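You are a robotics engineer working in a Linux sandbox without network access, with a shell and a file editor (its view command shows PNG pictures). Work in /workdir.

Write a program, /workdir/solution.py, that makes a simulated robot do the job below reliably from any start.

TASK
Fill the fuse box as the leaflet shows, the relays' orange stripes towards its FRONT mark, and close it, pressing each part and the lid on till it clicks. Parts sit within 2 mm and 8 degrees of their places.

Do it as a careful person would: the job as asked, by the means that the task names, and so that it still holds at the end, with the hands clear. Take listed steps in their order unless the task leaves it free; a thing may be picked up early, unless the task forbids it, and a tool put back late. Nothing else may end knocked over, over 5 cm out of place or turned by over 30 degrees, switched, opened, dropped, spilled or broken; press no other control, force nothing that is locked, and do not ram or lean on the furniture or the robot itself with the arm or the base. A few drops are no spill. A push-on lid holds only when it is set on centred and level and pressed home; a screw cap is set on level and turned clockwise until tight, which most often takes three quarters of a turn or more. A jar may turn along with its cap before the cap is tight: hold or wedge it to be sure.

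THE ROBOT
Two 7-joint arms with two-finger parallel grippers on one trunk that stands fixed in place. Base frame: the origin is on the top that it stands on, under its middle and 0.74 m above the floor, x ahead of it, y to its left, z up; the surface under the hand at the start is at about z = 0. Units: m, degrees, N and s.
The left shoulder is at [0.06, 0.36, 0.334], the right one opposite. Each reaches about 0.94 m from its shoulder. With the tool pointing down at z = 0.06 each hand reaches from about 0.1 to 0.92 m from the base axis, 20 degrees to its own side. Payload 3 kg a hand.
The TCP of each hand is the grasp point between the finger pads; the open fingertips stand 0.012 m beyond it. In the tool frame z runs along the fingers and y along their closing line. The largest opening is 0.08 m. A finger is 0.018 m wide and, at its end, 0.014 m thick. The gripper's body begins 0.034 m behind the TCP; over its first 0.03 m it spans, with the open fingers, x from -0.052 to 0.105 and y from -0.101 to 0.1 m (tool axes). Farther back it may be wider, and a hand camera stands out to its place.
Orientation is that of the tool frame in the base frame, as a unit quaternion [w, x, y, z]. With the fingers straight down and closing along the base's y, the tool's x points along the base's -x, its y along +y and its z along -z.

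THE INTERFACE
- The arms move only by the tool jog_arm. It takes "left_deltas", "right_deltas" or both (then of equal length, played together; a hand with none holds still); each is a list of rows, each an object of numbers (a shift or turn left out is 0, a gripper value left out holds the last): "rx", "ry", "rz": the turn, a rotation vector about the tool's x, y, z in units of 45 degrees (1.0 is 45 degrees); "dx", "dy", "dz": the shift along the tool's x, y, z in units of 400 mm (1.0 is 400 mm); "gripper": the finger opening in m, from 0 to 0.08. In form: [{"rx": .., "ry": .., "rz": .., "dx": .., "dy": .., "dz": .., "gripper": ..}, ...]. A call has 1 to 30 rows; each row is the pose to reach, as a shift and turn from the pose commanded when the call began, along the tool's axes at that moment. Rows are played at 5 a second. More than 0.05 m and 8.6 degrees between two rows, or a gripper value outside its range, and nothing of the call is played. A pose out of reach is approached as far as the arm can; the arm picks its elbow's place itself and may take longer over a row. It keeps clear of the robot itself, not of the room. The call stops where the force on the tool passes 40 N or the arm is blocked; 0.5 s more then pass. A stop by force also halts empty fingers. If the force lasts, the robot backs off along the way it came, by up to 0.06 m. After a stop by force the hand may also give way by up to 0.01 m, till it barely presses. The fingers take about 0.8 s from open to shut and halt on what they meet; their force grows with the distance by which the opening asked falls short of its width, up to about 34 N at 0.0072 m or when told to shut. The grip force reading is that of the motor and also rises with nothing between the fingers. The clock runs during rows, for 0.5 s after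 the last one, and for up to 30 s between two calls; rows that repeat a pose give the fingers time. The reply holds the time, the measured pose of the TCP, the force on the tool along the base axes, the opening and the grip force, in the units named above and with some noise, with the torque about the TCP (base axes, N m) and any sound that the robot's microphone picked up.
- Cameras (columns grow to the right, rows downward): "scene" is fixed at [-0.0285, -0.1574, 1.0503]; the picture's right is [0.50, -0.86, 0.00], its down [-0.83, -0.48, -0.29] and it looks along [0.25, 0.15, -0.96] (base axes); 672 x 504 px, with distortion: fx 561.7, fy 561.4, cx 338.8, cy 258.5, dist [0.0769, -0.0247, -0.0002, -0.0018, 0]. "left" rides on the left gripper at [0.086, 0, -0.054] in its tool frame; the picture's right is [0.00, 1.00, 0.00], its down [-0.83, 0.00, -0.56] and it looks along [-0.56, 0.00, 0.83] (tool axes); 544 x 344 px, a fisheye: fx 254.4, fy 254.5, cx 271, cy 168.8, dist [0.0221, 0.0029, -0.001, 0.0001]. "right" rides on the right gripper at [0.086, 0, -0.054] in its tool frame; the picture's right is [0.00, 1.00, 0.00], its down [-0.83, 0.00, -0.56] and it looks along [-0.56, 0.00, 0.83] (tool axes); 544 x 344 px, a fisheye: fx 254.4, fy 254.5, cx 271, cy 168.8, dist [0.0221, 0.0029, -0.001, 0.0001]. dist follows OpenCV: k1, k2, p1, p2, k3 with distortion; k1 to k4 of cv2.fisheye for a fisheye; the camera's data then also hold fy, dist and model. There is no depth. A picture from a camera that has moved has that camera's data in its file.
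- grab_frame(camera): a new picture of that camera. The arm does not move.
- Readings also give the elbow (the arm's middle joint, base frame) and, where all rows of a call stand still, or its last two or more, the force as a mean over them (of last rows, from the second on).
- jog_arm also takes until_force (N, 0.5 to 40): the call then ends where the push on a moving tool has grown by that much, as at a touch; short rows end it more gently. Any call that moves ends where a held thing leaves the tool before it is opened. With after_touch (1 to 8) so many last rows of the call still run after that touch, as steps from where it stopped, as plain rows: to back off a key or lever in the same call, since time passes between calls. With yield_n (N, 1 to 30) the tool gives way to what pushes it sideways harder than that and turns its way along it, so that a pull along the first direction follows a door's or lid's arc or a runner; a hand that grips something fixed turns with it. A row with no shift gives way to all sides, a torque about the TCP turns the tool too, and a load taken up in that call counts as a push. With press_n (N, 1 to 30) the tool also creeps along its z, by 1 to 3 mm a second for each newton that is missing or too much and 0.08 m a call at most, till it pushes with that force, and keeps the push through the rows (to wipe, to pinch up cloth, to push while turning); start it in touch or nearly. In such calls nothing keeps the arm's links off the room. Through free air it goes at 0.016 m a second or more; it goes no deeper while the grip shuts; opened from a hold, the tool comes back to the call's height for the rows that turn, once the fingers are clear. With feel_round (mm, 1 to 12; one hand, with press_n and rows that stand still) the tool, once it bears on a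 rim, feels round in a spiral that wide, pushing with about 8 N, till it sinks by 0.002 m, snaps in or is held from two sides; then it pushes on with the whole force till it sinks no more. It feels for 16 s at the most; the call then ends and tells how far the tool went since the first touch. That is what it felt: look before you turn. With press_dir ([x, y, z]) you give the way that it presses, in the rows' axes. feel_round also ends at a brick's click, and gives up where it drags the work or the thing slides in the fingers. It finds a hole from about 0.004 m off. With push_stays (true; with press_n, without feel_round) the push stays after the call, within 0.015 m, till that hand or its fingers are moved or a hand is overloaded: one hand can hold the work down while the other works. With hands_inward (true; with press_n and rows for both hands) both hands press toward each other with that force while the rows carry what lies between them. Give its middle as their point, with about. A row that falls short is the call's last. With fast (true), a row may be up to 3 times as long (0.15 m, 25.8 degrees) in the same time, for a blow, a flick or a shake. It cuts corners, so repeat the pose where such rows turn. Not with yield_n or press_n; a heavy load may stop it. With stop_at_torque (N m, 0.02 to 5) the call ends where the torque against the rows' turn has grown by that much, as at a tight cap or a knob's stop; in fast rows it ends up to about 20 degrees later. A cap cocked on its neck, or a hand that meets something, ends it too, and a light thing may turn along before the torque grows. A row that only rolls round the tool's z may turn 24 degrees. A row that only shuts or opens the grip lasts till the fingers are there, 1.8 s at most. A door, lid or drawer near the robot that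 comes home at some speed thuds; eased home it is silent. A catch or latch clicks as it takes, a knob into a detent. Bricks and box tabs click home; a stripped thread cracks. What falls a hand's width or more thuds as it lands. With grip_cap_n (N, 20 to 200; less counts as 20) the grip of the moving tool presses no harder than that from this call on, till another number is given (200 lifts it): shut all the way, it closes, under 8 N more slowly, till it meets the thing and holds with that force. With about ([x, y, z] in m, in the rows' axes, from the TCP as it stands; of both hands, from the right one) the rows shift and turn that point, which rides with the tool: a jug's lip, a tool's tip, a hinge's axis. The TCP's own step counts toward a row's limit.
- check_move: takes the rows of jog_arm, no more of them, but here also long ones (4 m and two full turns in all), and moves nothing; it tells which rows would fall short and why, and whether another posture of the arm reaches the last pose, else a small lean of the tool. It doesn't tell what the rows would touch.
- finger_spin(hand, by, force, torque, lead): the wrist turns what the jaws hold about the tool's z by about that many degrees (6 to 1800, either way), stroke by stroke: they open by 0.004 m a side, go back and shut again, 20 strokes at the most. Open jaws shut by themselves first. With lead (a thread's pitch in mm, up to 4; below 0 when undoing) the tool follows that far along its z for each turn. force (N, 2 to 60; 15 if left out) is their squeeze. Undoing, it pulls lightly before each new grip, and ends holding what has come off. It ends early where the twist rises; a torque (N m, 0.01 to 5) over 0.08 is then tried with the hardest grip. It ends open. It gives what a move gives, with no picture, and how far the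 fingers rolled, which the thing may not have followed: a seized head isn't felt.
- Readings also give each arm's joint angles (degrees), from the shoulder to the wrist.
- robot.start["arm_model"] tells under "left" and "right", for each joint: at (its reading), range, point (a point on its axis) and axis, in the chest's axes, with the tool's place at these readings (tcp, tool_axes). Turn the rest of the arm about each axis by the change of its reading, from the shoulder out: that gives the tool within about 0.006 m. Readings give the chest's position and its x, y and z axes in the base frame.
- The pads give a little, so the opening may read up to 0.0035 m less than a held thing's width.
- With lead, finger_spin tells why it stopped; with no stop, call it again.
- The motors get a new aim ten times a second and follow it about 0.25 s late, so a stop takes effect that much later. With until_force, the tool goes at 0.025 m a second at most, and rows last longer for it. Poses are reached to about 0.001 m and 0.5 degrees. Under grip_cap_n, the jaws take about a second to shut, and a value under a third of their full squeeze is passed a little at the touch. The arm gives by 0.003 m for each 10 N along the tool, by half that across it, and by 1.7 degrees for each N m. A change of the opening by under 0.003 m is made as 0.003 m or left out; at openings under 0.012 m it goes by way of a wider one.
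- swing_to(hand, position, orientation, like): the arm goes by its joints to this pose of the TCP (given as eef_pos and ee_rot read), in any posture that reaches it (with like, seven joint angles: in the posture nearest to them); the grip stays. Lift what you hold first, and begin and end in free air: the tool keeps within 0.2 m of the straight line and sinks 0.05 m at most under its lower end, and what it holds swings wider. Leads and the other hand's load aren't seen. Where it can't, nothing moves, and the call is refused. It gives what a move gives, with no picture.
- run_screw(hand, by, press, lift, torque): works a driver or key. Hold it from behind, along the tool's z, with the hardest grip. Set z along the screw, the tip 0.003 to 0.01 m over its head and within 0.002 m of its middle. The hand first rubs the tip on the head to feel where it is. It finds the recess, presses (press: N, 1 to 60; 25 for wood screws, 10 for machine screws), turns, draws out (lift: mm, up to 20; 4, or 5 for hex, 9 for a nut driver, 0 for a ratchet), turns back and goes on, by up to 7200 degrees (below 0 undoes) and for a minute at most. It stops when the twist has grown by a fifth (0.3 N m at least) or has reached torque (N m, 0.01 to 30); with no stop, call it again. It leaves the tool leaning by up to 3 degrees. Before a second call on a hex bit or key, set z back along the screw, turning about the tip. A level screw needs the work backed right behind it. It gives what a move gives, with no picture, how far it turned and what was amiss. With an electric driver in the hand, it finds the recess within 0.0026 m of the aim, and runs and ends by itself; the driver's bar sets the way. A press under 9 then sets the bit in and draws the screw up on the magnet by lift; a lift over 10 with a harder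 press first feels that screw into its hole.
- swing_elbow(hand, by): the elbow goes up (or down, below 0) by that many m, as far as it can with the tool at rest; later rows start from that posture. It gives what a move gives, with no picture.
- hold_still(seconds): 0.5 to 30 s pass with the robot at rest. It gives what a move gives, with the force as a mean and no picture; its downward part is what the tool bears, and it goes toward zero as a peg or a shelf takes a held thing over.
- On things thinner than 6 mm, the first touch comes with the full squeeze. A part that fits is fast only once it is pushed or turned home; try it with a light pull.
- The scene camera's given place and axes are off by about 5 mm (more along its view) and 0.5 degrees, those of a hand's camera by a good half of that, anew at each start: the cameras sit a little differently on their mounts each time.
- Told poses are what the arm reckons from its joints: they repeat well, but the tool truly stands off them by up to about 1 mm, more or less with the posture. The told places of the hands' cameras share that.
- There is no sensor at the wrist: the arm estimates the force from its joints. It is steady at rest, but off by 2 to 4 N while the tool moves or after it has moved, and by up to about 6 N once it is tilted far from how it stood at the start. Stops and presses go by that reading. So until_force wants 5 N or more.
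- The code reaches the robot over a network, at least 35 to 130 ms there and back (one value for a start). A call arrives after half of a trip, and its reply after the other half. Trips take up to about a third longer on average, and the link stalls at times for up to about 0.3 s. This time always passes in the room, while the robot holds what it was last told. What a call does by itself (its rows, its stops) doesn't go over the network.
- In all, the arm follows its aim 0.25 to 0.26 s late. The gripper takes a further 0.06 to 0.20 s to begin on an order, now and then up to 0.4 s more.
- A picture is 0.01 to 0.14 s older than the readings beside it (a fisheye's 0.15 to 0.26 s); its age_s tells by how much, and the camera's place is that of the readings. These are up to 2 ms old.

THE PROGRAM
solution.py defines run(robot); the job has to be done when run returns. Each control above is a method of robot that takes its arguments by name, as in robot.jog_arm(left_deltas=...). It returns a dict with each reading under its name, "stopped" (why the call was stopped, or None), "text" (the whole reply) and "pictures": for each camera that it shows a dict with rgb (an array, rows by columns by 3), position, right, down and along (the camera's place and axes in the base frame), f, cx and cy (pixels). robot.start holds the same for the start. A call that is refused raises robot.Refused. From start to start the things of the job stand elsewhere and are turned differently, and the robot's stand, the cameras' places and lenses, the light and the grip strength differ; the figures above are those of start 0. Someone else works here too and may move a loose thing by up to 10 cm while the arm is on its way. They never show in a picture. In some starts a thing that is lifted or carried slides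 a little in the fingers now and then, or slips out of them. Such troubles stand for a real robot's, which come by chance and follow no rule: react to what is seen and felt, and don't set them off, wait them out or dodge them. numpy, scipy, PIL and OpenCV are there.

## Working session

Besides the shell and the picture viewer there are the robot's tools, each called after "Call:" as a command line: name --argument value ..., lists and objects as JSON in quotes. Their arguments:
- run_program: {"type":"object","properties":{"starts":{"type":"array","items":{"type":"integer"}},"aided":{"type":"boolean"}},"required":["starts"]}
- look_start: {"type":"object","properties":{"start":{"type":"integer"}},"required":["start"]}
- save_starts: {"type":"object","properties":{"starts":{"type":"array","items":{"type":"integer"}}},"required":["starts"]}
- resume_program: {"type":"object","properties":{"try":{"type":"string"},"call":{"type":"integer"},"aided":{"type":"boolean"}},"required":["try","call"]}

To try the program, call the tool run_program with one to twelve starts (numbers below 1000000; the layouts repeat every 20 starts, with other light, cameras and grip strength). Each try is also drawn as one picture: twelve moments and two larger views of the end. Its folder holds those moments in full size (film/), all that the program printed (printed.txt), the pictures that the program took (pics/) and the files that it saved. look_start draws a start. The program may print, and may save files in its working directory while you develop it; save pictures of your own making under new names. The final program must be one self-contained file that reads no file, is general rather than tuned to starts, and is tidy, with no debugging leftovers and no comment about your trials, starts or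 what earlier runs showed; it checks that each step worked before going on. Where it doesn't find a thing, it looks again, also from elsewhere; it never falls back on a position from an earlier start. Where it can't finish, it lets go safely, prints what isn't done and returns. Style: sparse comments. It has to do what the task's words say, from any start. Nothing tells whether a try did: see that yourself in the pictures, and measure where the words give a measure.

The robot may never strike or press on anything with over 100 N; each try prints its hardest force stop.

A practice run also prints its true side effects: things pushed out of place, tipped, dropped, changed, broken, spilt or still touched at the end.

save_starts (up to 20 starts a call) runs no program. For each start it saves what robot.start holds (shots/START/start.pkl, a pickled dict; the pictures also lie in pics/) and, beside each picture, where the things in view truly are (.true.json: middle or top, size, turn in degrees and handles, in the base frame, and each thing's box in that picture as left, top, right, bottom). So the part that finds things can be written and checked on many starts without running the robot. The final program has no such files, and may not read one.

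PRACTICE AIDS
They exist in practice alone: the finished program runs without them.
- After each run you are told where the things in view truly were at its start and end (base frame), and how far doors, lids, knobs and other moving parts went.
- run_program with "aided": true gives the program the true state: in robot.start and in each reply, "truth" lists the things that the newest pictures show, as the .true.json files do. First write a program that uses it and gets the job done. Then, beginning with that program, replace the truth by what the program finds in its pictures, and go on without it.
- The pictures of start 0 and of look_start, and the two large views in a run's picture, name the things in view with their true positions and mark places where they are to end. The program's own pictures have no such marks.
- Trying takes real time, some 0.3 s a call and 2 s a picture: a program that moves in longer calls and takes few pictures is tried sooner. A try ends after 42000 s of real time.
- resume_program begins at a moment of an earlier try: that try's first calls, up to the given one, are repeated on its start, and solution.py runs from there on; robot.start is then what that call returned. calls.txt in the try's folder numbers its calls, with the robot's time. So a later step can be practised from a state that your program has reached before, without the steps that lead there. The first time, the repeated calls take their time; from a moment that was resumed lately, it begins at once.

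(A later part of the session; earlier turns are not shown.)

View /workdir/v.png

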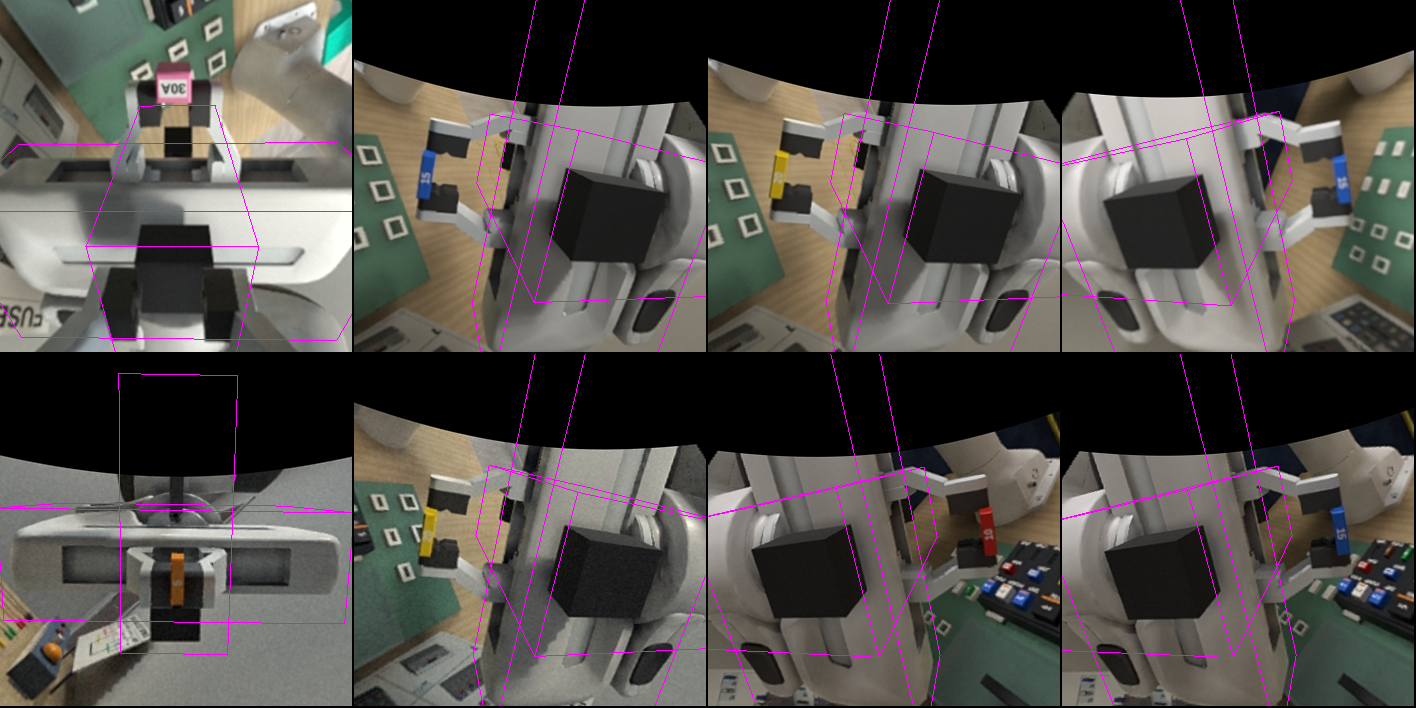

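```bash
cd /workdir && ls && wc -l src/*.py && cat /tmp/d1.txt | tail -30; ps aux | grep python | head
```

```text
build.sh
crop.py
dev
pics
runs
sheet.py
shots
solution.py
src
start0
t.py
t2.py
v.png
v1.png
v2.png
  170 src/a_kit.py
  204 src/b_view.py
  392 src/c_parts.py
  230 src/d_arm.py
  180 src/e_job.py
  249 src/f_plan.py
  127 src/g_find.py
  396 src/h_job.py
 1948 total
0 ok L19 blue blade fuse [-43. -87.  53.] pal3.9 2s
agent     3652  0.0  0.0   4320  2636 ?        S    23:35   0:00 grep python
```

```bash
cd /workdir && cat src/a_kit.py src/e_job.py
```

```text
"""Fill the fuse box as its leaflet shows and close it. Lengths are in mm."""
import time
from contextlib import suppress
from dataclasses import dataclass, replace
from functools import cache, cached_property
from itertools import compress, islice, product

import cv2
import numpy as np
from scipy.optimize import least_squares
from scipy.spatial.transform import Rotation


class Setback(Exception):
    """A step did not work and has to be tried again."""


class Refusal(Setback):
    """The robot has turned a call down."""


class Slipped(Setback):
    """What was held has left the fingers."""


class Rethink(Setback):
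    """A closer look has made the plan void; nothing else is amiss."""


# ---------------------------------------------------------------- geometry

X, Y, Z = np.eye(3)


def turn(axis, degrees):
    return Rotation.from_rotvec(np.multiply(axis, degrees), degrees=True).as_matrix()


def turn_of(matrix):
    return Rotation.from_matrix(matrix).as_rotvec(degrees=True)


def norm(v):
    return np.linalg.norm(v, axis=-1)


def grid(*axes):
    return np.stack(np.meshgrid(*axes, indexing="ij"), -1).astype(float)


class Pose:
    def __init__(self, p=(0, 0, 0), R=np.eye(3)):
        self.p, self.R = np.array(p, float), R

    def __matmul__(self, other):
        if isinstance(other, Pose):
            return Pose(self @ other.p, self.R @ other.R)
        return np.asarray(other) @ self.R.T + self.p

    def __add__(self, shift):
        return Pose(self.p + shift, self.R)

    @property
    def inv(self):
        return Pose(-self.p @ self.R, self.R.T)

    def nudged(self, v):
        """Shifted and turned by six numbers in its own axes."""
        return self @ Pose(v[:3], turn(v[3:6], 1))

    def towards(self, other, share):
        spin = turn(turn_of(self.R.T @ other.R), share)
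        return Pose(self.p + share * (other.p - self.p), self.R @ spin)

    def gap(self, other):
        return norm(other.p - self.p), norm(turn_of(self.R.T @ other.R))


class Solid:
    """A cuboid. Without a colour it may look like anything."""

    def __init__(self, pose, size, colour=None):
        self.pose, self.half, self.colour = pose, np.array(size, float) / 2, colour

    @classmethod
    def between(cls, low, high, colour=None):
        return cls(Pose(np.add(low, high) / 2), np.abs(np.subtract(high, low)), colour)

    @classmethod
    def standing(cls, x, y, length, width, foot, top, colour=None):
        return cls(Pose((x, y, (foot + top) / 2)), (length, width, top - foot), colour)

    def placed(self, frame, colour=None):
        return Solid(frame @ self.pose, 2 * self.half, colour or self.colour)

    def corners(self):
        return self.pose @ (grid(*[(-1, 1)] * 3).reshape(-1, 3) * self.half)

    def skin(self, spacing):
        counts = np.ceil(2 * self.half / spacing).astype(int) + 1
        unit = grid(*[np.linspace(-1, 1, n) for n in counts]).reshape(-1, 3)
        return self.pose @ (unit[np.abs(unit).max(1) == 1] * self.half)

    def dots(self, spacing):
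        """Evenly scattered surface points, each with its normal and its share of the area."""
        rows = []
        for normal in np.r_[np.eye(3), -np.eye(3)]:
            area = 4 * self.half[normal == 0].prod()
            count = np.arange(max(1, round(area / spacing ** 2))) + 0.5
            unit = np.tile(normal, (len(count), 1))
            unit[:, normal == 0] = 2 * np.c_[count / len(count), count * 0.618034 % 1] - 1
            rows += [np.r_[self.pose @ (u * self.half), normal, area / len(count)] for u in unit]
        return np.array(rows)

    def distance(self, points):
        out = np.abs(self.pose.inv @ points) - self.half
        return norm(np.maximum(out, 0)) + np.minimum(out.max(-1), 0)

    def entry(self, origin, rays):
        """How far each ray runs before it enters; inf where it misses."""
        start, way = self.pose.inv @ origin, rays @ self.pose.R + 1e-12
        a, b = (-self.half - start) / way, (self.half - start) / way
        near, far = np.minimum(a, b).max(-1), np.maximum(a, b).min(-1)
        return np.where((near < far) & (near > 0), near, np.inf)


class Post(Solid):
    """An upright cylinder, for keeping clear of."""

    def distance(self, points):
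        return norm((points - self.pose.p)[..., :2]) - self.half[0]


def first_hit(solids, origin, rays):
    return np.min([s.entry(origin, rays) for s in solids] + [np.full(rays.shape[:-1], np.inf)], 0)


def clearance(solids, points, most=20):
    low, high = points.min(0) - most, points.max(0) + most
    near = [s for s in solids
            if np.all(np.abs(s.pose.p - (low + high) / 2)
                      < (high - low) / 2 + np.abs(s.pose.R) @ s.half)]
    return min([s.distance(points).min() for s in near] + [most])


# ---------------------------------------------------------------- the kit
# Kit frame: origin on the table under the box's middle, FRONT towards -x.

BOARD_TOP, BOX_TOP = 12, 50
BOX_SIZE = (121, 216)
LABEL_ROWS = (
    (18.8, (86.1, 42.2, -2.0, -37.6, -66.0, -93.9), (11, 9.5, 14.5, 9, 14, 11)),
    (-17.3, (86.5, 43.5, 0.6, -42.9, -86.0), (10, 10, 10, 10, 10)),
    (-57.3, (94.5, 67.5, 40.9, 13.7, -13.5, -40.2, -67.9, -94.5), (10, 10, 7.5, 10, 10, 10, 11, 10)),
)
LABELS = np.array([(x, y, BOX_TOP) for x, ys, _ in LABEL_ROWS for y in ys])
LABEL_REACH = np.concatenate([row[2] for row in LABEL_ROWS])

BOARD = Solid.standing(71, 0, 297, 547, 0, BOARD_TOP, "board")
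BOX = [Solid.standing(0, 0, 129, 223, BOARD_TOP, 43.5, "box"),
       Solid.standing(0, 0, *BOX_SIZE, 43.5, BOX_TOP, "box")]
CRADLE = ([Solid.standing(0, y, 60, 8, BOARD_TOP, 26, "white") for y in (-117, 117)]
          + [Solid.standing(x, y, 8, 30, BOARD_TOP, 26, "white") for x in (-70, 70) for y in (-83.5, 83.5)])
PRINT = [Solid.standing(x, y, 8, 2 * reach + 2, BOX_TOP, BOX_TOP + 0.1, "white")
         for (x, y, _), reach in zip(LABELS, LABEL_REACH)]
FILLED_BOX = Solid.standing(0, 0, *BOX_SIZE, BOARD_TOP, 64)
LEAFLET = Solid(Pose((240, 0, 0), turn(Y, 30.5)) @ Pose((10, 0, 155)), (20, 520, 320))
ROOM = [Solid.between((-500, -900, -200), (500, 900, 0), "wood"),
        Solid.between((430, -900, 0), (630, 900, 900)),
        Solid.between((-500, -815, 0), (500, -615, 900)), LEAFLET]


# ---------------------------------------------------------------- moving about

CRUISE = 76
ROBOT = [Solid.standing(45, 0, 100, 100, 0, 900)] + [
    solid for y in (-360, 360)
    for solid in (Post.standing(60, y, 202, 202, 0, 420), Solid.standing(55, y, 160, 240, 220, 420))]


@cache
def hand_points(opening):
    return np.concatenate([s.skin(3) for s in fingers(opening)] + [s.skin(14) for s in PALM])


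def standing_off(tool):
    """The pose from which the hand comes down to a grasp."""
    return tool @ Pose(-Z * max(45, CRUISE - 4 + TIP - tool.p[2]))


class Bench:
    """Both arms at the kit: calibration, and travel that keeps clear of what stands there."""

    def __init__(self, robot):
        self.link = Link(robot)
        self.arms = [Arm(self.link, side) for side in ("right", "left")]
        self.kit = self.box = None
        self.room, self.parts, self.lettering = [], [], Lettering()

    def other(self, arm):
        return self.arms[arm is self.arms[0]]

    def where(self, part):
        return self.box @ part.place if part.home else self.kit @ part.pose

    def obstacles(self, but=None, gone=()):
        if not self.kit:
            return ROBOT
        solids = [s.placed(self.kit) for s in [BOARD] + FITTINGS]
        solids += [s.placed(self.box) for s in BOX] + self.room + ROBOT
        parts = [part for part in self.parts if part.pose and part not in (but, *gone)]
        return sum([part.solids(self.where(part)) for part in parts], solids)

    def off_walls(self, points, radius=85):
        return np.all([wall.distance(points) > radius for wall in self.room], 0)

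    def ease(self, arm, poses):
        """Joint angles and strain for each pose; the strain is inf where the arm can't take it."""
        q, strain = arm.chain.solve(poses)
        p, R, joints, _ = arm.chain.forward(q)
        shoulder = arm.chain.points[0]
        # An elbow that leans back may drift outwards.
        drifted = shoulder + np.outer(np.sin(np.maximum(-q[:, 1], 0)), 225 * Y * np.sign(shoulder[1]))
        past_other = norm((joints[:, 5] - self.other(arm).chain.points[0])[:, :2]) > 192
        clear = (past_other & self.off_walls(joints[:, 2], 120) & self.off_walls(drifted, 120)
                 & self.off_walls(joints[:, 5]) & self.off_walls(p + WRIST * R[:, :, 2]))
        return q, np.where(clear, strain, np.inf)

    def toil(self, arm, poses):
        """The strain of working at each pose; more where the hand can't stand over it, or is near a shoulder."""
        over = [pose + max(110 - pose.p[2], 0) * Z for pose in poses]
        low, high = self.ease(arm, poses + over)[1].reshape(2, -1)
        palm = np.concatenate([solid.skin(35) for solid in PALM])
        points = np.array([standing_off(pose) @ palm for pose in poses])
        room = np.min([solid.distance(points).min(1) for solid in ROBOT], 0)
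        return low + 2 * np.isinf(high) + np.where(room > 0, np.maximum(1 - room / 40, 0), np.inf)

    def upright(self, x, y, z, yaw):
        return self.kit @ Pose((x, y, z), turn(Z, yaw) @ DOWN)

    def travel(self, arm, goal, load=(), grip=None):
        """Go up, across and down, turning the way round that the joints allow."""
        points = np.concatenate([hand_points(round(max(arm.opening, grip or 0)))] + [s.skin(4) for s in load])
        solids, shares = self.obstacles(), np.linspace(0, 1, 15)[:, None]

        def raised(pose, floor=CRUISE):
            return pose + max(0, floor - (pose @ points)[:, 2].min()) * Z

        def free_path(start, end):
            arc, R = arm.chain.forward(arm.joints + shares * (arm.chain.solve([end])[0] - arm.joints))[:2]
            line = start.p + shares * (end.p - start.p)
            # On a long straight way the hand passes near its shoulder, and the elbow leans far back.
            ways = (arc, line) if start.gap(end)[0] > 280 else (line, arc)
            bows = [line + bow * np.sin(np.pi * shares) * X for bow in (-70, 70)]
            margin = min(clearance(solids, pose @ points, 5) for pose in (start, end)) - 1
            for places, floor in product((*ways, *bows), (CRUISE - 10, CRUISE + 50)):
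                path = [raised(Pose(*spot), floor) for spot in zip(places, R)][1:-1]
                if (all(clearance(solids, pose @ points) > margin for pose in path)
                        and np.isfinite(self.ease(arm, path)[1][2:-2]).all() and arm.reaches(path + [end])):
                    return path

        if clearance(solids, goal @ hand_points(round(arm.opening if grip is None else grip))) < -1:
            raise Setback(f"no room for the {arm.side} hand")
        if raised(arm.aim).gap(arm.aim)[0] > 1:
            arm.move(raised(arm.aim))
        arm.raise_elbow()
        end = raised(goal)
        path = free_path(arm.aim, end)
        if not path and goal is arm.home:
            arm.move(raised(arm.aim, CRUISE + 60))
            if arm.swing(end):
                return arm.move(goal, grip=grip)
        if not path and (goal is arm.home or arm.aim.gap(arm.home)[0] < 10):
            raise Setback(f"no free way for the {arm.side} hand")
        if not path:
            self.travel(arm, arm.home, load)
            return self.travel(arm, goal, load, grip)
        # On the way home the elbow comes to lean back, and must not do so sideways.
        while goal is arm.home and arm.aim.gap(end)[0] > 280 and len(path) > 5:
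            arm.move(path[4], via=path[:4])
            path = [] if arm.swing(end) else path[5:]
            arm.raise_elbow(slack=25)
        arm.move(end, grip=grip, via=path)
        if end.gap(goal)[0] > 1:
            arm.move(goal, 22)

    def take_turn(self, arm):
        idle = self.other(arm)
        if idle.pose.gap(idle.home)[0] > 10:
            self.travel(idle, idle.home)

    def look_from(self, arm, pose, grip=80):
        self.take_turn(arm)
        self.travel(arm, pose, grip=grip)
        return arm.look()

    def strain(self, arm, poses, opening=80):
        """How awkward each pose is for this arm; inf where it is out of reach or blocked."""
        solids, points = self.obstacles(), hand_points(opening)
        return np.array([s if np.isfinite(s) and clearance(solids, pose @ points) > 6 else np.inf
                         for s, pose in zip(self.ease(arm, poses)[1], poses)])

    def easiest(self, poses):
        """The first of the poses that an arm takes with ease, and that arm; None where there is none."""
        strain = np.array([self.strain(arm, poses) for arm in self.arms]).T
        return next(((self.arms[s.argmin()], pose) for s, pose in zip(strain, poses) if s.min() < 1), None)

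    def register(self):
        """Find the box, then calibrate each hand's height and camera on it."""
        for arm in self.arms:
            arm.raise_elbow()
            arm.move(arm.home, via=[arm.aim + (400 - arm.aim.p[2]) * Z])
        scout = self.arms[0]
        for x, y in ((360, 0), (400, -140), (400, 140), (470, 0)):
            view = self.look_from(scout, Pose((x, y, 260), turn(Y, 25) @ DOWN))
            kit, count = fit_labels(view, find_box(view))
            if count >= 8:
                break
        else:
            raise Setback("the fuse box is not in sight")
        self.kit = self.box = levelled(kit)
        self.room = [s.placed(self.kit) for s in ROOM]
        for arm in self.arms:
            arm.home += (self.kit.p[0] + 315 - arm.home.p[0]) * X
        for arm in self.arms:
            self.calibrate(arm, first=arm is scout)

    def calibrate(self, arm, first):
        away = -np.sign(arm.home.p[1])
        self.take_turn(arm)
        spots = [self.upright(0, y * away, BOX_TOP + TIP, yaw * away) for y in (21, 65) for yaw in (0, 45, 90)]
        spot = spots[np.argmin(self.strain(arm, [spot + 14 * Z for spot in spots], 0).round(1))]
        self.travel(arm, spot + 14 * Z, grip=0)
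        if not arm.touch(spot + -10 * Z) or arm.pose.gap(spot)[0] > 9:
            raise Setback("the box's top is not where it was seen")
        arm.shift_bias((spot.p - arm.pose.p) * Z)
        views = []
        for yaw, z in ((0, 135), (45, 165), (90, 145), (165, 135), (-70, 150)):
            poses = [self.upright(x, y * away, z, yaw * away) for x in (0, 25) for y in (0, 40, -40)]
            strain = self.strain(arm, poses).round(1)
            if strain.min() < 1.5:
                views.append(self.look_from(arm, poses[strain.argmin()]))
        kit, arm.mount = fit_mount(views, self.kit, CAMERA)
        arm.gains *= white_balance(views, kit)
        if first:
            self.kit = self.box = kit
        for view in views:
            view.set_pose(view.tool, arm.mount)
            self.lettering.learn(view, kit)
        arm.shift_bias(self.kit.p - kit.p)
```

```bash
cd /workdir && cat src/f_plan.py
```

```text
# ---------------------------------------------------------------- planning grasps

PASS_BITE, RUN_UP, LEANS = 5.5, 130, (0, 15, 30)
PAD = grid((-9, 9), [0], (-8, TIP)).reshape(-1, 3)
STAGES = grid(range(-50, 180, 25), range(-240, 240, 25), [0]).reshape(-1, 3)


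class Grasp:
    """The tool's pose in a part's frame, the part's width between the pads, and what speaks against it."""

    def __init__(self, tool, width, cost=0):
        self.tool, self.width, self.cost = tool, width, cost
        self.axis = np.abs(tool.R[:, 1]).argmax()

    def opening(self, gap):
        return max(round(self.width + 2 * gap), 12)


@cache
def top_grasps(kind, bite, lean=0):
    """Ways to take a part by its top, with the tool upright or leaning away from its camera."""
    tool = Pose((lean / 4.6 - 9, 0, bite + lean / 30), turn(Y, lean)) @ Pose((9, 0, -TIP))
    return [Grasp(Pose(R=turn(Z, yaw) @ DOWN) @ tool, width, 4 / np.sqrt(bite * min(length, 18)) + lean / 50)
            for yaws, (length, width) in (((0, 180), kind.size[:2]), ((90, -90), kind.size[1::-1]))
            for yaw in yaws if width < 40]


@cache
def side_grasps(kind, up):
    """Ways to take a part from above however it lies: a list for each attitude of the tool, firmest first."""
    up, found = np.array(up), []
    down, foot = -np.sign(up) * (np.abs(up) == np.abs(up).max()), (kind.corners @ up).min()
    for across, sign, tilt in product(np.eye(3), (1, -1), (0, 15, -15, 30, -30)):
        if abs(up @ across) > 0.3:
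            continue
        size = np.where(across * Z, kind.height, kind.size)
        ticks = [[0] if along else np.arange(0.25 - half, half, 0.5) for along, half in zip(across, kind.body.half)]
        face = kind.body.pose @ grid(*ticks).reshape(-1, 3)
        ahead = turn(across, tilt) @ down
        R, alike = np.c_[np.cross(sign * across, ahead), sign * across, ahead], []
        for offset, height in product(np.arange(-16, 16.1, 0.8), (0.8, 3.5, 7, 10, 13.5)):
            tool = Pose(offset * R[:, 0] - Z * size / 2, R)
            tool += down * ((tool @ PAD @ up).min() - foot - height)
            x, _, z = (tool.inv @ face).T
            area = np.sum((np.abs(x) < 8.5) & (z < TIP - 0.7) & (z > -8)) / 4
            cost = 4 / np.sqrt(np.clip(area, 1, 150)) + abs(tilt) / 150 + abs(offset) / 100
            if area >= max(14, len(face) / 32):
                alike.append(Grasp(tool, size @ across, cost + 0.4 * across[2] + 0.1 * (height < 2)))
        found.append(sorted(alike, key=lambda grasp: grasp.cost))
    return found


@cache
def giving_grasps(kind, up, taking):
    """Those of the side grasps that leave the top free for a second hand."""
    taker = taking.tool @ hand_points(taking.opening(3))

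    def has_room(grasp):
        hand = fingers(grasp.width) + fingers(grasp.opening(3)) + PALM
        return clearance(hand, grasp.tool.inv @ taker) > 1

    low = [[grasp for grasp in alike if (grasp.tool @ PAD)[:, 2].max() < -PASS_BITE - 1.2]
           for alike in side_grasps(kind, up)]
    return [list(filter(has_room, alike)) for alike in low if any(map(has_room, alike[::5] + alike[-1:]))]


def fingertips_on(point, R):
    """The tool's pose with its closed fingertips on a point: flat, or by their lower edge where it leans."""
    edge = -9 * np.sign(R[2, 0]) * (abs(R[2, 0]) > 0.1)
    return Pose(point - R @ (edge, 0, TIP), R)


def higher(solids, level):
    return [solid for solid in solids if solid.corners()[:, 2].max() > level + 0.5]


def stands(pose):
    return pose.R[2, 2] > 0.87


def up_in(pose):
    return tuple(pose.R[2].round(2) + 0)


@dataclass
class Plan:
    """An arm takes the part to its socket, to the other hand, or to a goal in the kit's frame."""
    action: str
    cost: float
    arm: Arm
    grasp: Grasp
    gap: float
    goal: Pose = None
    taking: Grasp = None
    meeting: Pose = None


def cheapest(plans, limit=np.inf):
    return min((plan for plan in plans if plan.cost < limit), key=lambda plan: plan.cost, default=None)


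class Planner(Bench):
    """Chooses who takes a part and how: straight to its socket, by way of the other hand, or aside first."""

    def finger_gap(self, pose, grasp, solids):
        """The widest gap beside the part with which the hand comes down freely; 0 where it can't."""
        tool = pose @ grasp.tool
        for gap in (4, 2.5, 1.5):
            points = hand_points(grasp.opening(gap))
            if all(clearance(solids, (tool + rise * Z) @ points) > 0.6 for rise in (0, 6)):
                return gap
        return 0

    def free_grasps(self, part, pose, attitudes, solids):
        """For each attitude of the tool and each arm: the best free grasp, its gap and its cost."""
        pose = self.kit @ pose
        for alike in filter(None, attitudes):
            strain = [self.toil(arm, [pose @ alike[0].tool])[0] for arm in self.arms]
            free = ((grasp, gap) for grasp in alike if (gap := self.finger_gap(pose, grasp, solids)))
            if min(strain) < 3 and (best := min(islice(free, 5), key=lambda f: f[0].cost + 0.5 / f[1], default=None)):
                grasp, gap = best
                worn = sum(0.5 * (other is grasp) + 0.25 * (other.axis == grasp.axis) for other in part.failed)
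                yield from ((arm, grasp, gap, s + 2 * grasp.cost + 1 / gap + worn)
                            for arm, s in zip(self.arms, strain) if s < 3)

    def socket_option(self, part, arm, grasp):
        """The strain and the part's place for the easier way round in which it fits its socket."""
        goals, solids = [self.box @ place for place in part.places], self.obstacles(but=part)
        strain = self.toil(arm, [goal @ grasp.tool for goal in goals]) + (0, 0.3)[:len(goals)]
        strain += [0 if self.finger_gap(goal, grasp, solids) > 2 else np.inf for goal in goals]
        return strain.min(), part.places[strain.argmin()]

    def fitting_grasp(self, part, arm, tool):
        """Of the top grasps that close the same way as this tool, the best for the socket, with its strain."""
        grasps = [max(top_grasps(part.kind, part.kind.bite, lean), key=lambda grasp: grasp.tool.R[:, 1] @ tool.R[:, 1])
                  for lean in LEANS]
        strain = [self.socket_option(part, arm, grasp)[0] + 2 * grasp.cost for grasp in grasps]
        return min(strain), grasps[np.argmin(strain)]

    @cache
    def meeting(self, giver, giving, taking):
        """The strain and the part's pose at which both hands hold it most easily."""
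        apart = (giving.tool.R - taking.tool.R)[:, 2] * np.sign(giver.home.p[1])
        facing = Rotation.align_vectors([-Y], [apart])[0].as_matrix()
        poses = [Pose((x, 0, z), turn(Z, yaw) @ turn(X, lean) @ turn(Y, roll) @ facing)
                 for x, z in ((380, 300), (450, 360), (self.kit.p[0] + 270, 340)) for roll in range(0, 360, 20)
                 for yaw, lean in ((0, 0), (20, 0), (-20, 0), (0, 20), (0, -20))]
        hands = (giver, giving), (self.other(giver), taking)
        strain = sum(share * self.ease(arm, [pose @ grasp.tool @ Pose(-back * Z) for pose in poses])[1]
                     for arm, grasp in hands for back, share in ((0, 1), (RUN_UP, 0.2)))
        for index in np.argsort(strain)[:20]:
            points = np.concatenate([poses[index] @ grasp.tool @ (hand_points(20) - back * Z)
                                     for _, grasp in hands for back in (0, RUN_UP)])
            if clearance(self.room + ROBOT, points) > 15:
                return strain[index], poses[index]
        return np.inf, None

    def direct_plans(self, part, pose, solids, leans):
        attitudes = [[grasp] for lean in leans for grasp in top_grasps(part.kind, part.kind.bite, lean)]
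        for arm, grasp, gap, cost in self.free_grasps(part, pose, attitudes if stands(pose) else [], solids):
            yield Plan("fit", cost + self.socket_option(part, arm, grasp)[0], arm, grasp, gap)

    def pass_plans(self, part, pose, solids):
        for taking in top_grasps(part.kind, PASS_BITE):
            onward = cache(lambda arm: self.fitting_grasp(part, self.other(arm), taking.tool)[0])
            attitudes = giving_grasps(part.kind, up_in(pose), taking)
            for arm, grasp, gap, cost in self.free_grasps(part, pose, attitudes, solids):
                if onward(arm) < 3.5:
                    strain, meeting = self.meeting(arm, grasp, taking)
                    yield Plan("pass", cost + strain + onward(arm), arm, grasp, gap, taking=taking, meeting=meeting)

    def plan_fitting(self, part, pose, solids):
        """The best way from this pose into the socket, or None."""
        return (cheapest(self.direct_plans(part, pose, solids, LEANS[:1]), 3)
                or cheapest(self.direct_plans(part, pose, solids, LEANS), 5)
                or cheapest(self.pass_plans(part, pose, solids), 7.5))

    def free_poses(self, part, pose, solids):
        """Poses like this one, but on the freest spots of the board, each with a cost."""
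        flat = laid_flat(part.kind, pose + -(pose @ part.kind.body.pose.p), [BOARD])
        standing = higher(solids, BOARD_TOP)
        room = [clearance(standing, self.kit @ (spot + [BOARD_TOP * Z]), 40) for spot in STAGES]
        return [(Pose(STAGES[i], turn(Z, yaw)) @ flat, (40 - room[i]) / 15)
                for i in np.argsort(room)[:-25:-1] for yaw in range(0, 360, 30)]

    def plan_aside(self, part, now, later):
        """A way to lift the part to a free spot from which it can be fitted later, or None."""
        kind, plans = part.kind, []
        goals = self.free_poses(part, part.pose, later)
        grasps = self.free_grasps(part, part.pose, side_grasps(kind, up_in(part.pose)), now)
        for arm, grasp, gap, cost in sorted(grasps, key=lambda g: g[3])[:3]:
            strain = self.toil(arm, [self.kit @ goal @ grasp.tool for goal, _ in goals])
            plans += [Plan("aside", cost + s + more, arm, grasp, gap, goal)
                      for (goal, more), s in zip(goals, strain) if s < 2]
        up = up_in(goals[0][0])
        onward = top_grasps(kind, kind.bite) if stands(goals[0][0]) else [
            alike[0] for taking in top_grasps(kind, PASS_BITE) for alike in giving_grasps(kind, up, taking)]
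        roomy = (plan for plan in sorted(plans, key=lambda plan: plan.cost)
                 if self.finger_gap(self.kit @ plan.goal, plan.grasp, later) > 2
                 and any(self.finger_gap(self.kit @ plan.goal, grasp, later) > 2 for grasp in onward))
        workable = (replace(plan, cost=plan.cost + following.cost) for plan in islice(roomy, 40)
                    if (following := self.plan_fitting(part, plan.goal, later)))
        return cheapest(islice(workable, 5))

    def drag_shifts(self, part, solids):
        """Free straight ways along its floor that leave the part easier to take, the best first."""
        skin = np.concatenate([solid.skin(2) for solid in part.solids(part.pose)])
        middle = part.pose @ part.kind.body.pose.p
        shifts = [0 * X] + [far * turn(Z, angle) @ X for angle in range(0, 360, 15) for far in (10, 16, 24, 34, 50)]

        def room(shift):
            return clearance(solids, self.kit @ (skin + shift), 17)

        def access(grasp):
            tools = [self.kit @ (part.pose @ grasp.tool + shift) for shift in shifts]
            toil = np.min([self.toil(arm, tools) for arm in self.arms], 0)
            return [clearance(solids, tool @ hand_points(grasp.opening(3)), 5) for tool in tools] - 4 * toil.clip(0, 3)

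        grasps = [alike[0] for alike in side_grasps(part.kind, up_in(part.pose)) if alike]
        worth, ranked = list(map(room, shifts)) + np.max([access(grasp) for grasp in grasps] or [0], 0), []
        for shift, gain in zip(shifts, worth - worth[0]):
            if gain > 2 and floor_under(middle + 1.5 * shift, [BOARD]) == floor_under(middle, [BOARD]):
                leeway = min(room(shift * share) for share in np.arange(3, norm(shift), 2) / norm(shift))
                if leeway > min(room(0) - 0.1, 1):
                    ranked.append((gain + 4 * min(leeway, 2.5) - norm(shift) / 6, shift))
        return [shift for _, shift in sorted(ranked, key=lambda entry: -entry[0])]

    def plan_drag(self, part, solids):
        """A way to draw the part out of a tight spot under the closed fingertips, or None."""
        pose = self.kit @ part.pose
        heights = (pose @ part.kind.corners)[:, 2]
        top, solids = np.r_[(pose @ part.kind.body.pose.p)[:2], heights.max()], higher(solids, heights.min() + 2)
        offsets = sorted(grid(*[range(-8, 9, 2)] * 2, [0]).reshape(-1, 3), key=norm)[:49]

        def ways(shift, margin):
            for lean, yaw in product((0, 20, -20), range(0, 360, 15)):
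                tool = fingertips_on(top, self.kit.R @ turn(Z, yaw) @ DOWN @ turn(Y, lean))
                for offset in offsets:
                    path = [tool + self.kit.R @ (offset + shift * share) for share in np.linspace(0, 1, 5)]
                    if all(clearance(solids, spot @ hand_points(0), 3) > margin for spot in path):
                        cost, grasp = abs(lean) / 25 + norm(offset) / 6, Grasp(pose.inv @ path[0], 0)
                        yield from (Plan("drag", cost + self.toil(arm, path).max(), arm, grasp, 0, part.pose + shift)
                                    for arm in self.arms)
                        break

        choices = product((1.5, 0.7), self.drag_shifts(part, solids)[:6])
        return next(filter(None, (cheapest(ways(shift, margin), 5) for margin, shift in choices)), None)
```

```bash
cd /workdir && cat src/h_job.py
```

```text
# ---------------------------------------------------------------- handling the parts

# Where a part is offered to its socket, along and across the pads.
OFFERS = ((0, 0), (1.6, 0), (-1.6, 0), (0, 1.2), (0, -1.2), (3.2, 0), (-3.2, 0))
# Tries at pressing a part home: the radius and force of a wiggle that frees it, then the push.
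PRESSES = ((0, 0, 28), (2, 7, 28), (3.5, 7, 28), (2, 20, 28), (5, 7, 35), (3.5, 14, 37))


def squared(kind, held, width):
    """A part's pose in the tool's frame once the pads have centred and aligned it."""
    across = held.R[:, np.abs(held.R[1]).argmax()]
    R = Rotation.align_vectors([Y * np.sign(across[1])], [across])[0].as_matrix() @ held.R
    middle = -Z * (kind.height if width == kind.height else kind.size[2]) / 2
    return Pose((held @ middle) * (1, 0, 1) - R @ middle, R)


def turned_to(kind, pose, R):
    """The pose with its body's middle in the same place, but in another attitude."""
    return Pose(pose @ kind.body.pose.p - R @ kind.body.pose.p, R)


class Job(Stock):
    def __init__(self, robot):
        super().__init__(robot)
        self.load = None

    def hold(self, arm, part, pose, width):
        self.load, part.pose = (arm, part, squared(part.kind, arm.pose.inv @ pose, width)), None
        print("held", self.load[2].p, turn_of(self.load[2].R @ DOWN))  #dbg

    def sight_in(self, arm, part, tool, opening):
        """Come to stand over a grasp, looking at the part from the side and from above."""
        over = standing_off(tool)
        aside = [over @ Pose(shift * X) for shift in (-55, -35, 25)]
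        self.travel(arm, next(compress(aside, self.strain(arm, aside, opening) < 3), over), grip=opening)
        sights = self.sights([arm.look()], part)
        if part.quality(self.where(part), sights) < -0.5:
            raise Setback(f"the {part.name} is not where it was seen")
        arm.move(over)
        arm.move(tool @ Pose(-Z * 32), 10)
        return sights + self.sights([arm.look()], part)

    def approach(self, part, plan):
        """Measure the part from over it; gives its pose and the tool's."""
        arm, pose, opening = plan.arm, self.where(part), plan.grasp.opening(plan.gap) * bool(plan.gap)
        self.take_turn(arm)
        sights = self.sight_in(arm, part, pose @ plan.grasp.tool, opening)
        print("first %.2f" % part.quality(pose, sights[:1]))  #dbg
        fine = self.measure(part, pose, sights, flat=np.abs(pose.R[2]).max() > 1 - 1e-7)
        pose = turned_to(part.kind, fine, turn(Z, turn_of(fine.R @ pose.R.T)[2]) @ pose.R)
        tool, pose = pose @ plan.grasp.tool, part.right_end_up(pose, sights)
        if stands(pose):
            pose = part.right_way_round(pose, sights)
        part.pose = self.kit.inv @ pose
        return pose, tool

    def close_on(self, arm, part, tool, width):
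        for shift in (0, 1.6, -1.6):
            arm.move(tool @ Pose((shift, 0, -16)), 8)
            goal = tool @ Pose(shift * X)
            if not arm.touch(goal, 6) or arm.pose.gap(goal)[0] < (4.5 if part is self.lid else 2):
                return self.squeeze(arm, part, width)
        arm.move(tool @ Pose(-Z * 30))
        raise Setback(f"the fingers met something beside the {part.name}")

    def squeeze(self, arm, part, width):
        arm.grip(0)
        if not -3.6 < arm.opening - width < 1.2:
            arm.grip(width + 8)
            raise Setback(f"the fingers did not close on the {part.name}")

    def pick(self, part, plan):
        """Take the part up; tells whether it had to be worked loose."""
        pose, tool = self.approach(part, plan)
        if pose.R[:, 2] @ (tool @ plan.grasp.tool.inv).R[:, 2] < 0:
            raise Rethink(f"the {part.name} lies the other way round")
        self.close_on(plan.arm, part, tool, plan.grasp.width)
        self.hold(plan.arm, part, pose, plan.grasp.width)
        tool = plan.arm.aim
        stuck = plan.arm.touch(tool + 12 * Z, 8)
        if stuck:
            self.work_loose(tool, plan.grasp.width)
        return stuck

    def work_loose(self, tool, width):
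        """Twist the held part to and fro under a pull too light to raise the board, taking it anew in between."""
        arm, part, held = self.load
        twists = [Pose(tool.p, turn(Z, angle) @ tool.R) for angle in (0,) * 4 + (7, 14, 7, 0, -7, -14, -7, 0) * 3]
        for _ in range(8):
            arm.press(twists, -8)
            print("twist %.1f" % arm.over(tool), arm.force)  #dbg
            if arm.over(tool) > 12:
                arm.aim = Pose(arm.pose.p, tool.R)
                return
            arm.play([Pose(arm.pose.p, tool.R)] * 3, [None] + [width + 8] * 2)
            self.load, part.pose = None, self.kit.inv @ tool @ held
            arm.move(tool, 3)
            self.squeeze(arm, part, width)
            self.hold(arm, part, tool @ held, width)
        self.let_go(tool @ held)
        raise Setback(f"the {part.name} is stuck")

    def carry(self, pose):
        """Bring the held part to a pose."""
        arm, part, held = self.load
        self.travel(arm, pose @ held.inv, part.solids(held))
        if arm.opening < 2:
            raise Slipped(f"the {part.name} slipped out of the fingers")

    def let_go(self, pose, rises=(4, 11, 18, 18)):
        arm, part, _ = self.load
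        eased, opening = Pose(arm.pose.p, arm.aim.R), max(arm.opening + 7, 13)
        arm.play([eased + rise * Z for rise in (0, 0, 0, *rises)], [None] * 2 + [opening] * (1 + len(rises)))
        self.load, part.pose = None, self.kit.inv @ pose

    def lower(self, pose):
        arm, _, held = self.load
        self.carry(pose + 12 * Z)
        arm.touch(pose @ held.inv + -9 * Z)

    def set_down(self, pose):
        self.lower(pose)
        self.let_go(pose)

    def parking(self, attitude, tools):
        """A free place on the board for the held part where its hand easily takes these poses on it."""
        arm, part, _ = self.load
        if part is self.lid:
            rests = [self.kit @ LID_REST @ Pose(R=turn(Z, yaw)) for yaw in (0, 180)]
            return min(rests, key=lambda rest: (rest @ tools[0]).gap(arm.pose)[1])
        poses, costs = zip(*self.free_poses(part, attitude, self.obstacles()))
        poses = [self.kit @ pose for pose in poses]
        costs += sum(self.strain(arm, [pose @ tool + 10 * Z for pose in poses], 40) for tool in tools)
        if np.isinf(costs).all():
            raise Setback(f"no place to put the {part.name} down")
        return poses[np.argmin(costs + np.array([(pose @ tools[0]).gap(arm.pose)[1] / 600 for pose in poses]))]

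    def regrip(self):
        """Stand the held part on the board and take it anew, upright and at a known depth."""
        arm, part, held = self.load
        grasp = self.fitting_grasp(part, arm, held.inv)[1]
        pose = self.parking(Pose(), [held.inv, grasp.tool])
        self.lower(pose)
        print("regrip touch %.1f" % arm.over(pose @ held.inv))  #dbg
        pose += (arm.pose @ held.p - pose.p) * (1, 1, 0)
        self.let_go(pose, rises=[0])
        arm.move(pose @ grasp.tool, 3)
        self.squeeze(arm, part, grasp.width)
        self.hold(arm, part, pose, grasp.width)
        with suppress(Setback):
            sights = self.sights([arm.look()], part)
            pose = part.right_end_up(self.measure(part, pose, sights, flat=True), sights)
            self.hold(arm, part, part.right_way_round(pose, sights), grasp.width)
        arm.move(arm.aim + 18 * Z, 6)

    def drag(self, part, plan):
        arm, shift = plan.arm, self.kit.R @ (plan.goal.p - part.pose.p)
        _, tool = self.approach(part, plan)
        arm.move(tool + 16 * Z, 8)
        arm.touch(tool + -3 * Z)
        if arm.over(tool) < 2.5 and arm.rest_on(tool) < 2.5:
            arm.touch(arm.aim + shift, 7)
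        part.pose += self.kit.R.T @ (arm.pose.p - tool.p) * (1, 1, 0)
        arm.move(arm.aim + 20 * Z)
        self.check_box()
        self.search(part)

    def hand_over(self, plan):
        giver, part, held = self.load
        taker, opening = self.other(giver), plan.taking.opening(4)
        tool = plan.meeting @ plan.grasp.tool
        self.travel(giver, tool @ Pose(-100 * Z), part.solids(held))
        self.travel(taker, plan.meeting @ plan.taking.tool @ Pose(-RUN_UP * Z), grip=opening)
        giver.move(tool)
        pose, views = giver.pose @ held, []
        for offset in ((-55, 0, -50), (0, 0, -32)):
            taker.move(pose @ plan.taking.tool @ Pose(offset))
            views.append(taker.look())
        hand = [solid.placed(giver.pose, "grey") for solid in fingers(giver.opening) + PALM]
        sights = self.sights(views, part, hand)
        with suppress(Setback):
            fine = self.measure(part, pose, sights, least=0)
            pose = fine if pose.gap(fine)[1] > 4 else turned_to(part.kind, fine, pose.R)
        if (seen := part.right_end_up(pose, sights)) is not pose:
            self.hold(giver, part, seen, plan.grasp.width)
            raise Setback(f"the {part.name} is held by the wrong end")
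        self.close_on(taker, part, pose @ plan.taking.tool, plan.taking.width)
        self.hold(taker, part, part.right_way_round(pose, sights), plan.taking.width)
        giver.grip(plan.grasp.opening(3))
        giver.move(giver.aim @ Pose(-15 * Z), 8)
        giver.move(giver.aim @ Pose(-110 * Z))
        self.take_turn(taker)

    def line_up(self):
        """Bring the held part over its socket and find the box anew from there; gives the part's goal."""
        arm, part, held = self.load
        strain, place = self.socket_option(part, arm, Grasp(held.inv + 2 * Z, arm.opening + 1))
        if strain > 4:
            raise Setback(f"the {part.name} does not go in the way it is held")
        for rise in (8, 55):
            self.carry(self.box @ place + (part.depth + rise) * Z)
            view = arm.look()
            hiding = self.obstacles() + part.solids(view.tool @ held)[:1 if part.kind is LID else None]
            box, count = self.lettering.fit(view, self.box, hiding)
            print("insert", part.name, arm.side, "labels", count, box.p - self.box.p, box.p - self.kit.p, turn_of(box.R @ self.kit.R.T))  #dbg
            if count >= 4:
                self.box = levelled(box)
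                self.follow_slide(view)
                return self.box @ place
        raise Setback("the box is not where it was")

    def follow_slide(self, view):
        """Allow for how far the held part is seen to have slid down between the pads."""
        arm, part, held = self.load
        pose, sights, drops = view.tool @ held, self.sights([view], part), np.arange(-2, 6, 0.25)[:, None] * Z
        rough = drops[part.rate(pose.p - drops, np.tile(pose.R, (len(drops), 1, 1)), sights).argmax()]
        slide = (pose.p - part.snap(pose + -rough, sights, (0.02, 0.02, 1, 0.02, 0.02, 0.02)).p)[2]
        print("slide %.1f" % slide)  #dbg
        self.load = arm, part, held + -max(slide - 0.5, 0) * view.tool.R[2]

    def offer(self, goal):
        """Lower the held part with a light push, also a little aside; gives the tool's goal where it goes in."""
        arm, part, held = self.load
        home, heights = goal @ held.inv, []
        across = home.R[:, 1] * (1, 1, 0)
        for along_pads, across_pads in OFFERS:
            spot = home + along_pads * np.cross(Z, across) + across_pads * across
            arm.move(spot + (part.depth + 3 + 3 * bool(heights)) * Z)
            heights.append(arm.rest_on(spot))
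            print("offer", (along_pads, across_pads), "%.1f" % heights[-1])  #dbg
            if heights[-1] < max(part.kind.entry + 0.4, heights[0] - 1.8):
                return spot
        arm.move(home + (part.depth + 8) * Z)

    def insert(self):
        """Set the held part into its socket, let go of it, and press it home."""
        arm, part, _ = self.load
        home = self.offer(goal := self.line_up())
        if not home and part.kind is not LID:
            self.regrip()
            home = self.offer(goal := self.line_up())
        if not home:
            raise Setback(f"the {part.name} does not find its socket")
        stuck = max(arm.over(home) - 1, 2)
        arm.press([home] * 6, 20)
        print("pressed %.1f" % arm.over(home), self.link.clicked)  #dbg
        if arm.over(home) > stuck:
            arm.wiggle(home, 14, 1.6)
            arm.press([home] * 4, 21)
        self.let_go(goal + max(arm.over(home), 0) * Z)
        self.press_home(arm, part, goal, arm.aim.R)

    def press_home(self, arm, part, goal, R, inspected=False):
        """Press on the part with the closed fingertips till it clicks; an inspected one may have clicked unheard."""
        top = fingertips_on(goal.p, R)
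        log = []  #dbg
        arm.grip(0)
        arm.move(top + arm.over(top) * Z)
        if arm.rest_on(top) < part.kind.entry + 0.3 or self.link.clicked:
            log.append("f%.1f" % arm.over(top))  #dbg
            for radius, light, force in PRESSES:
                if radius:
                    arm.wiggle(top, light, radius)
                arm.push(top, force)
                log.append("t%.1f%s" % (arm.over(top), "*" * self.link.clicked))  #dbg
                if self.link.clicked and arm.over(top) < 0.8:
                    break
        part.pose = self.kit.inv @ goal + arm.over(top) * Z
        part.home, self.link.clicked = self.link.clicked or (inspected and abs(arm.over(top)) < 0.6), False
        print("RESULT", part.name, arm.side, *log, "e%.1f" % arm.over(top), "HOME" if part.home else "FAILED")  #dbg
        arm.move(top + (arm.over(top) + 14) * Z)
        if not part.home:
            raise Setback(f"the {part.name} did not click home")

    def press_again(self, part):
        """Where the part already stands in its socket, press it home; tells whether it did stand there."""
        for goal in [self.box @ place for place in part.places]:
            off = self.where(part).p - goal.p
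            if norm(off[:2]) < 2 and off[2] < part.kind.entry - 0.5 and goal.gap(self.where(part))[1] < 7:
                tops = [fingertips_on(goal.p + 18 * Z, goal.R @ grasp.tool.R)
                        for lean in LEANS for grasp in top_grasps(part.kind, part.kind.bite, lean)]
                strain = np.array([self.strain(arm, tops, 0) for arm in self.arms]) + np.linspace(0, 1, len(tops))
                arm, top = self.arms[strain.min(1).argmin()], tops[strain.min(0).argmin()]
                self.take_turn(arm)
                self.travel(arm, top, grip=0)
                self.press_home(arm, part, goal, top.R, inspected=True)
        return part.home

    def plan(self, part, now, later):
        plan = self.plan_aside(part, now, later)
        if not plan or plan.cost > 6.5:
            plan = self.plan_drag(part, now) or plan
        if not plan:
            raise Setback(f"no way to take the {part.name}")
        return plan

    def advance(self, part, plan):
        print("PLAN", part.name, plan.action, plan.arm.side, "%.1f" % plan.cost)  #dbg
        if plan.action == "drag":
            return self.drag(part, plan)
        part.failed.append(plan.grasp)
        loosened = self.pick(part, plan)
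        part.failed.pop()
        if plan.action == "aside":
            return self.set_down(self.kit @ plan.goal)
        if plan.action == "pass":
            self.hand_over(plan)
        if plan.action == "pass" or loosened:
            self.regrip()
        self.insert()

    def come_clear(self):
        """Draw back after a setback and put down what is held."""
        for arm in self.arms:
            arm.aim = arm.pose
            if arm.pose.gap(arm.home)[0] > 10:
                with suppress(Setback):
                    arm.move(arm.aim @ Pose(-30 * Z), 8)
        if self.load:
            arm, _, held = self.load
            self.take_turn(arm)
            self.set_down(self.parking(Pose(R=DOWN) @ held, [held.inv]))

    def persist(self, part, step):
        """Repeat a step for a part until it reports success, recovering from setbacks."""
        trouble = None if part.pose else "unseen"
        for _ in range(15):
            try:
                if trouble:
                    self.come_clear()
                    self.check_box()
                    self.search(part)
                    trouble = None
                if step(part):
                    return
            except Rethink:
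                part.failed.clear()
            except Setback as setback:
                trouble = setback
                print(f"Setback: {setback}.")
                if self.load and (isinstance(setback, Slipped) or self.load[0].opening < 2):
                    (arm, _, held), self.load = self.load, None
                    part.pose = self.kit.inv @ laid_flat(part.kind, arm.pose @ held, self.floors(part))
        raise Setback(f"the {part.name} could not be fitted ({trouble})")

    def prepare(self):
        """Calibrate, starting over after a setback, and take stock."""
        for tries_left in (2, 1, 0):
            try:
                self.register()
                return self.survey()
            except Setback:
                if not tries_left:
                    raise
                self.come_clear()
                self.withdraw()

    def make_room(self, part):
        """Move a lying part that could not be taken once the box fills up."""
        filled, now = [FILLED_BOX.placed(self.box)], self.obstacles(but=part)
        later = self.obstacles(but=part, gone=self.parts[:self.parts.index(part)]) + filled
        if stands(part.pose) or self.plan_fitting(part, part.pose, later) or self.plan_aside(part, later, later):
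            return True
        self.advance(part, self.plan(part, now, now + filled))

    def fit(self, part):
        if not part.home and not self.press_again(part):
            solids = self.obstacles(but=part)
            self.advance(part, self.plan_fitting(part, part.pose, solids) or self.plan(part, solids, solids))
        return part.home

    def withdraw(self):
        """Leave what is still held on the nearest support below, and take both hands clear."""
        if self.load:
            arm, _, held = self.load
            arm.aim = arm.pose
            arm.touch(arm.aim + -arm.aim.p[2] * Z)
            self.let_go(arm.pose @ held)
        for arm in sorted(self.arms, key=lambda arm: arm.pose.p[2]):
            self.travel(arm, arm.home)


def run(robot):
    job = Job(robot)
    try:
        job.prepare()
        for step, part in product((job.make_room, job.fit), job.parts):
            job.persist(part, step)
    except Setback as setback:
        print(f"Stopped: {setback}. Not fitted:", ", ".join(part.name for part in job.parts if not part.home))
        with suppress(Setback):
            job.come_clear()
    with suppress(Setback):
        job.withdraw()
```

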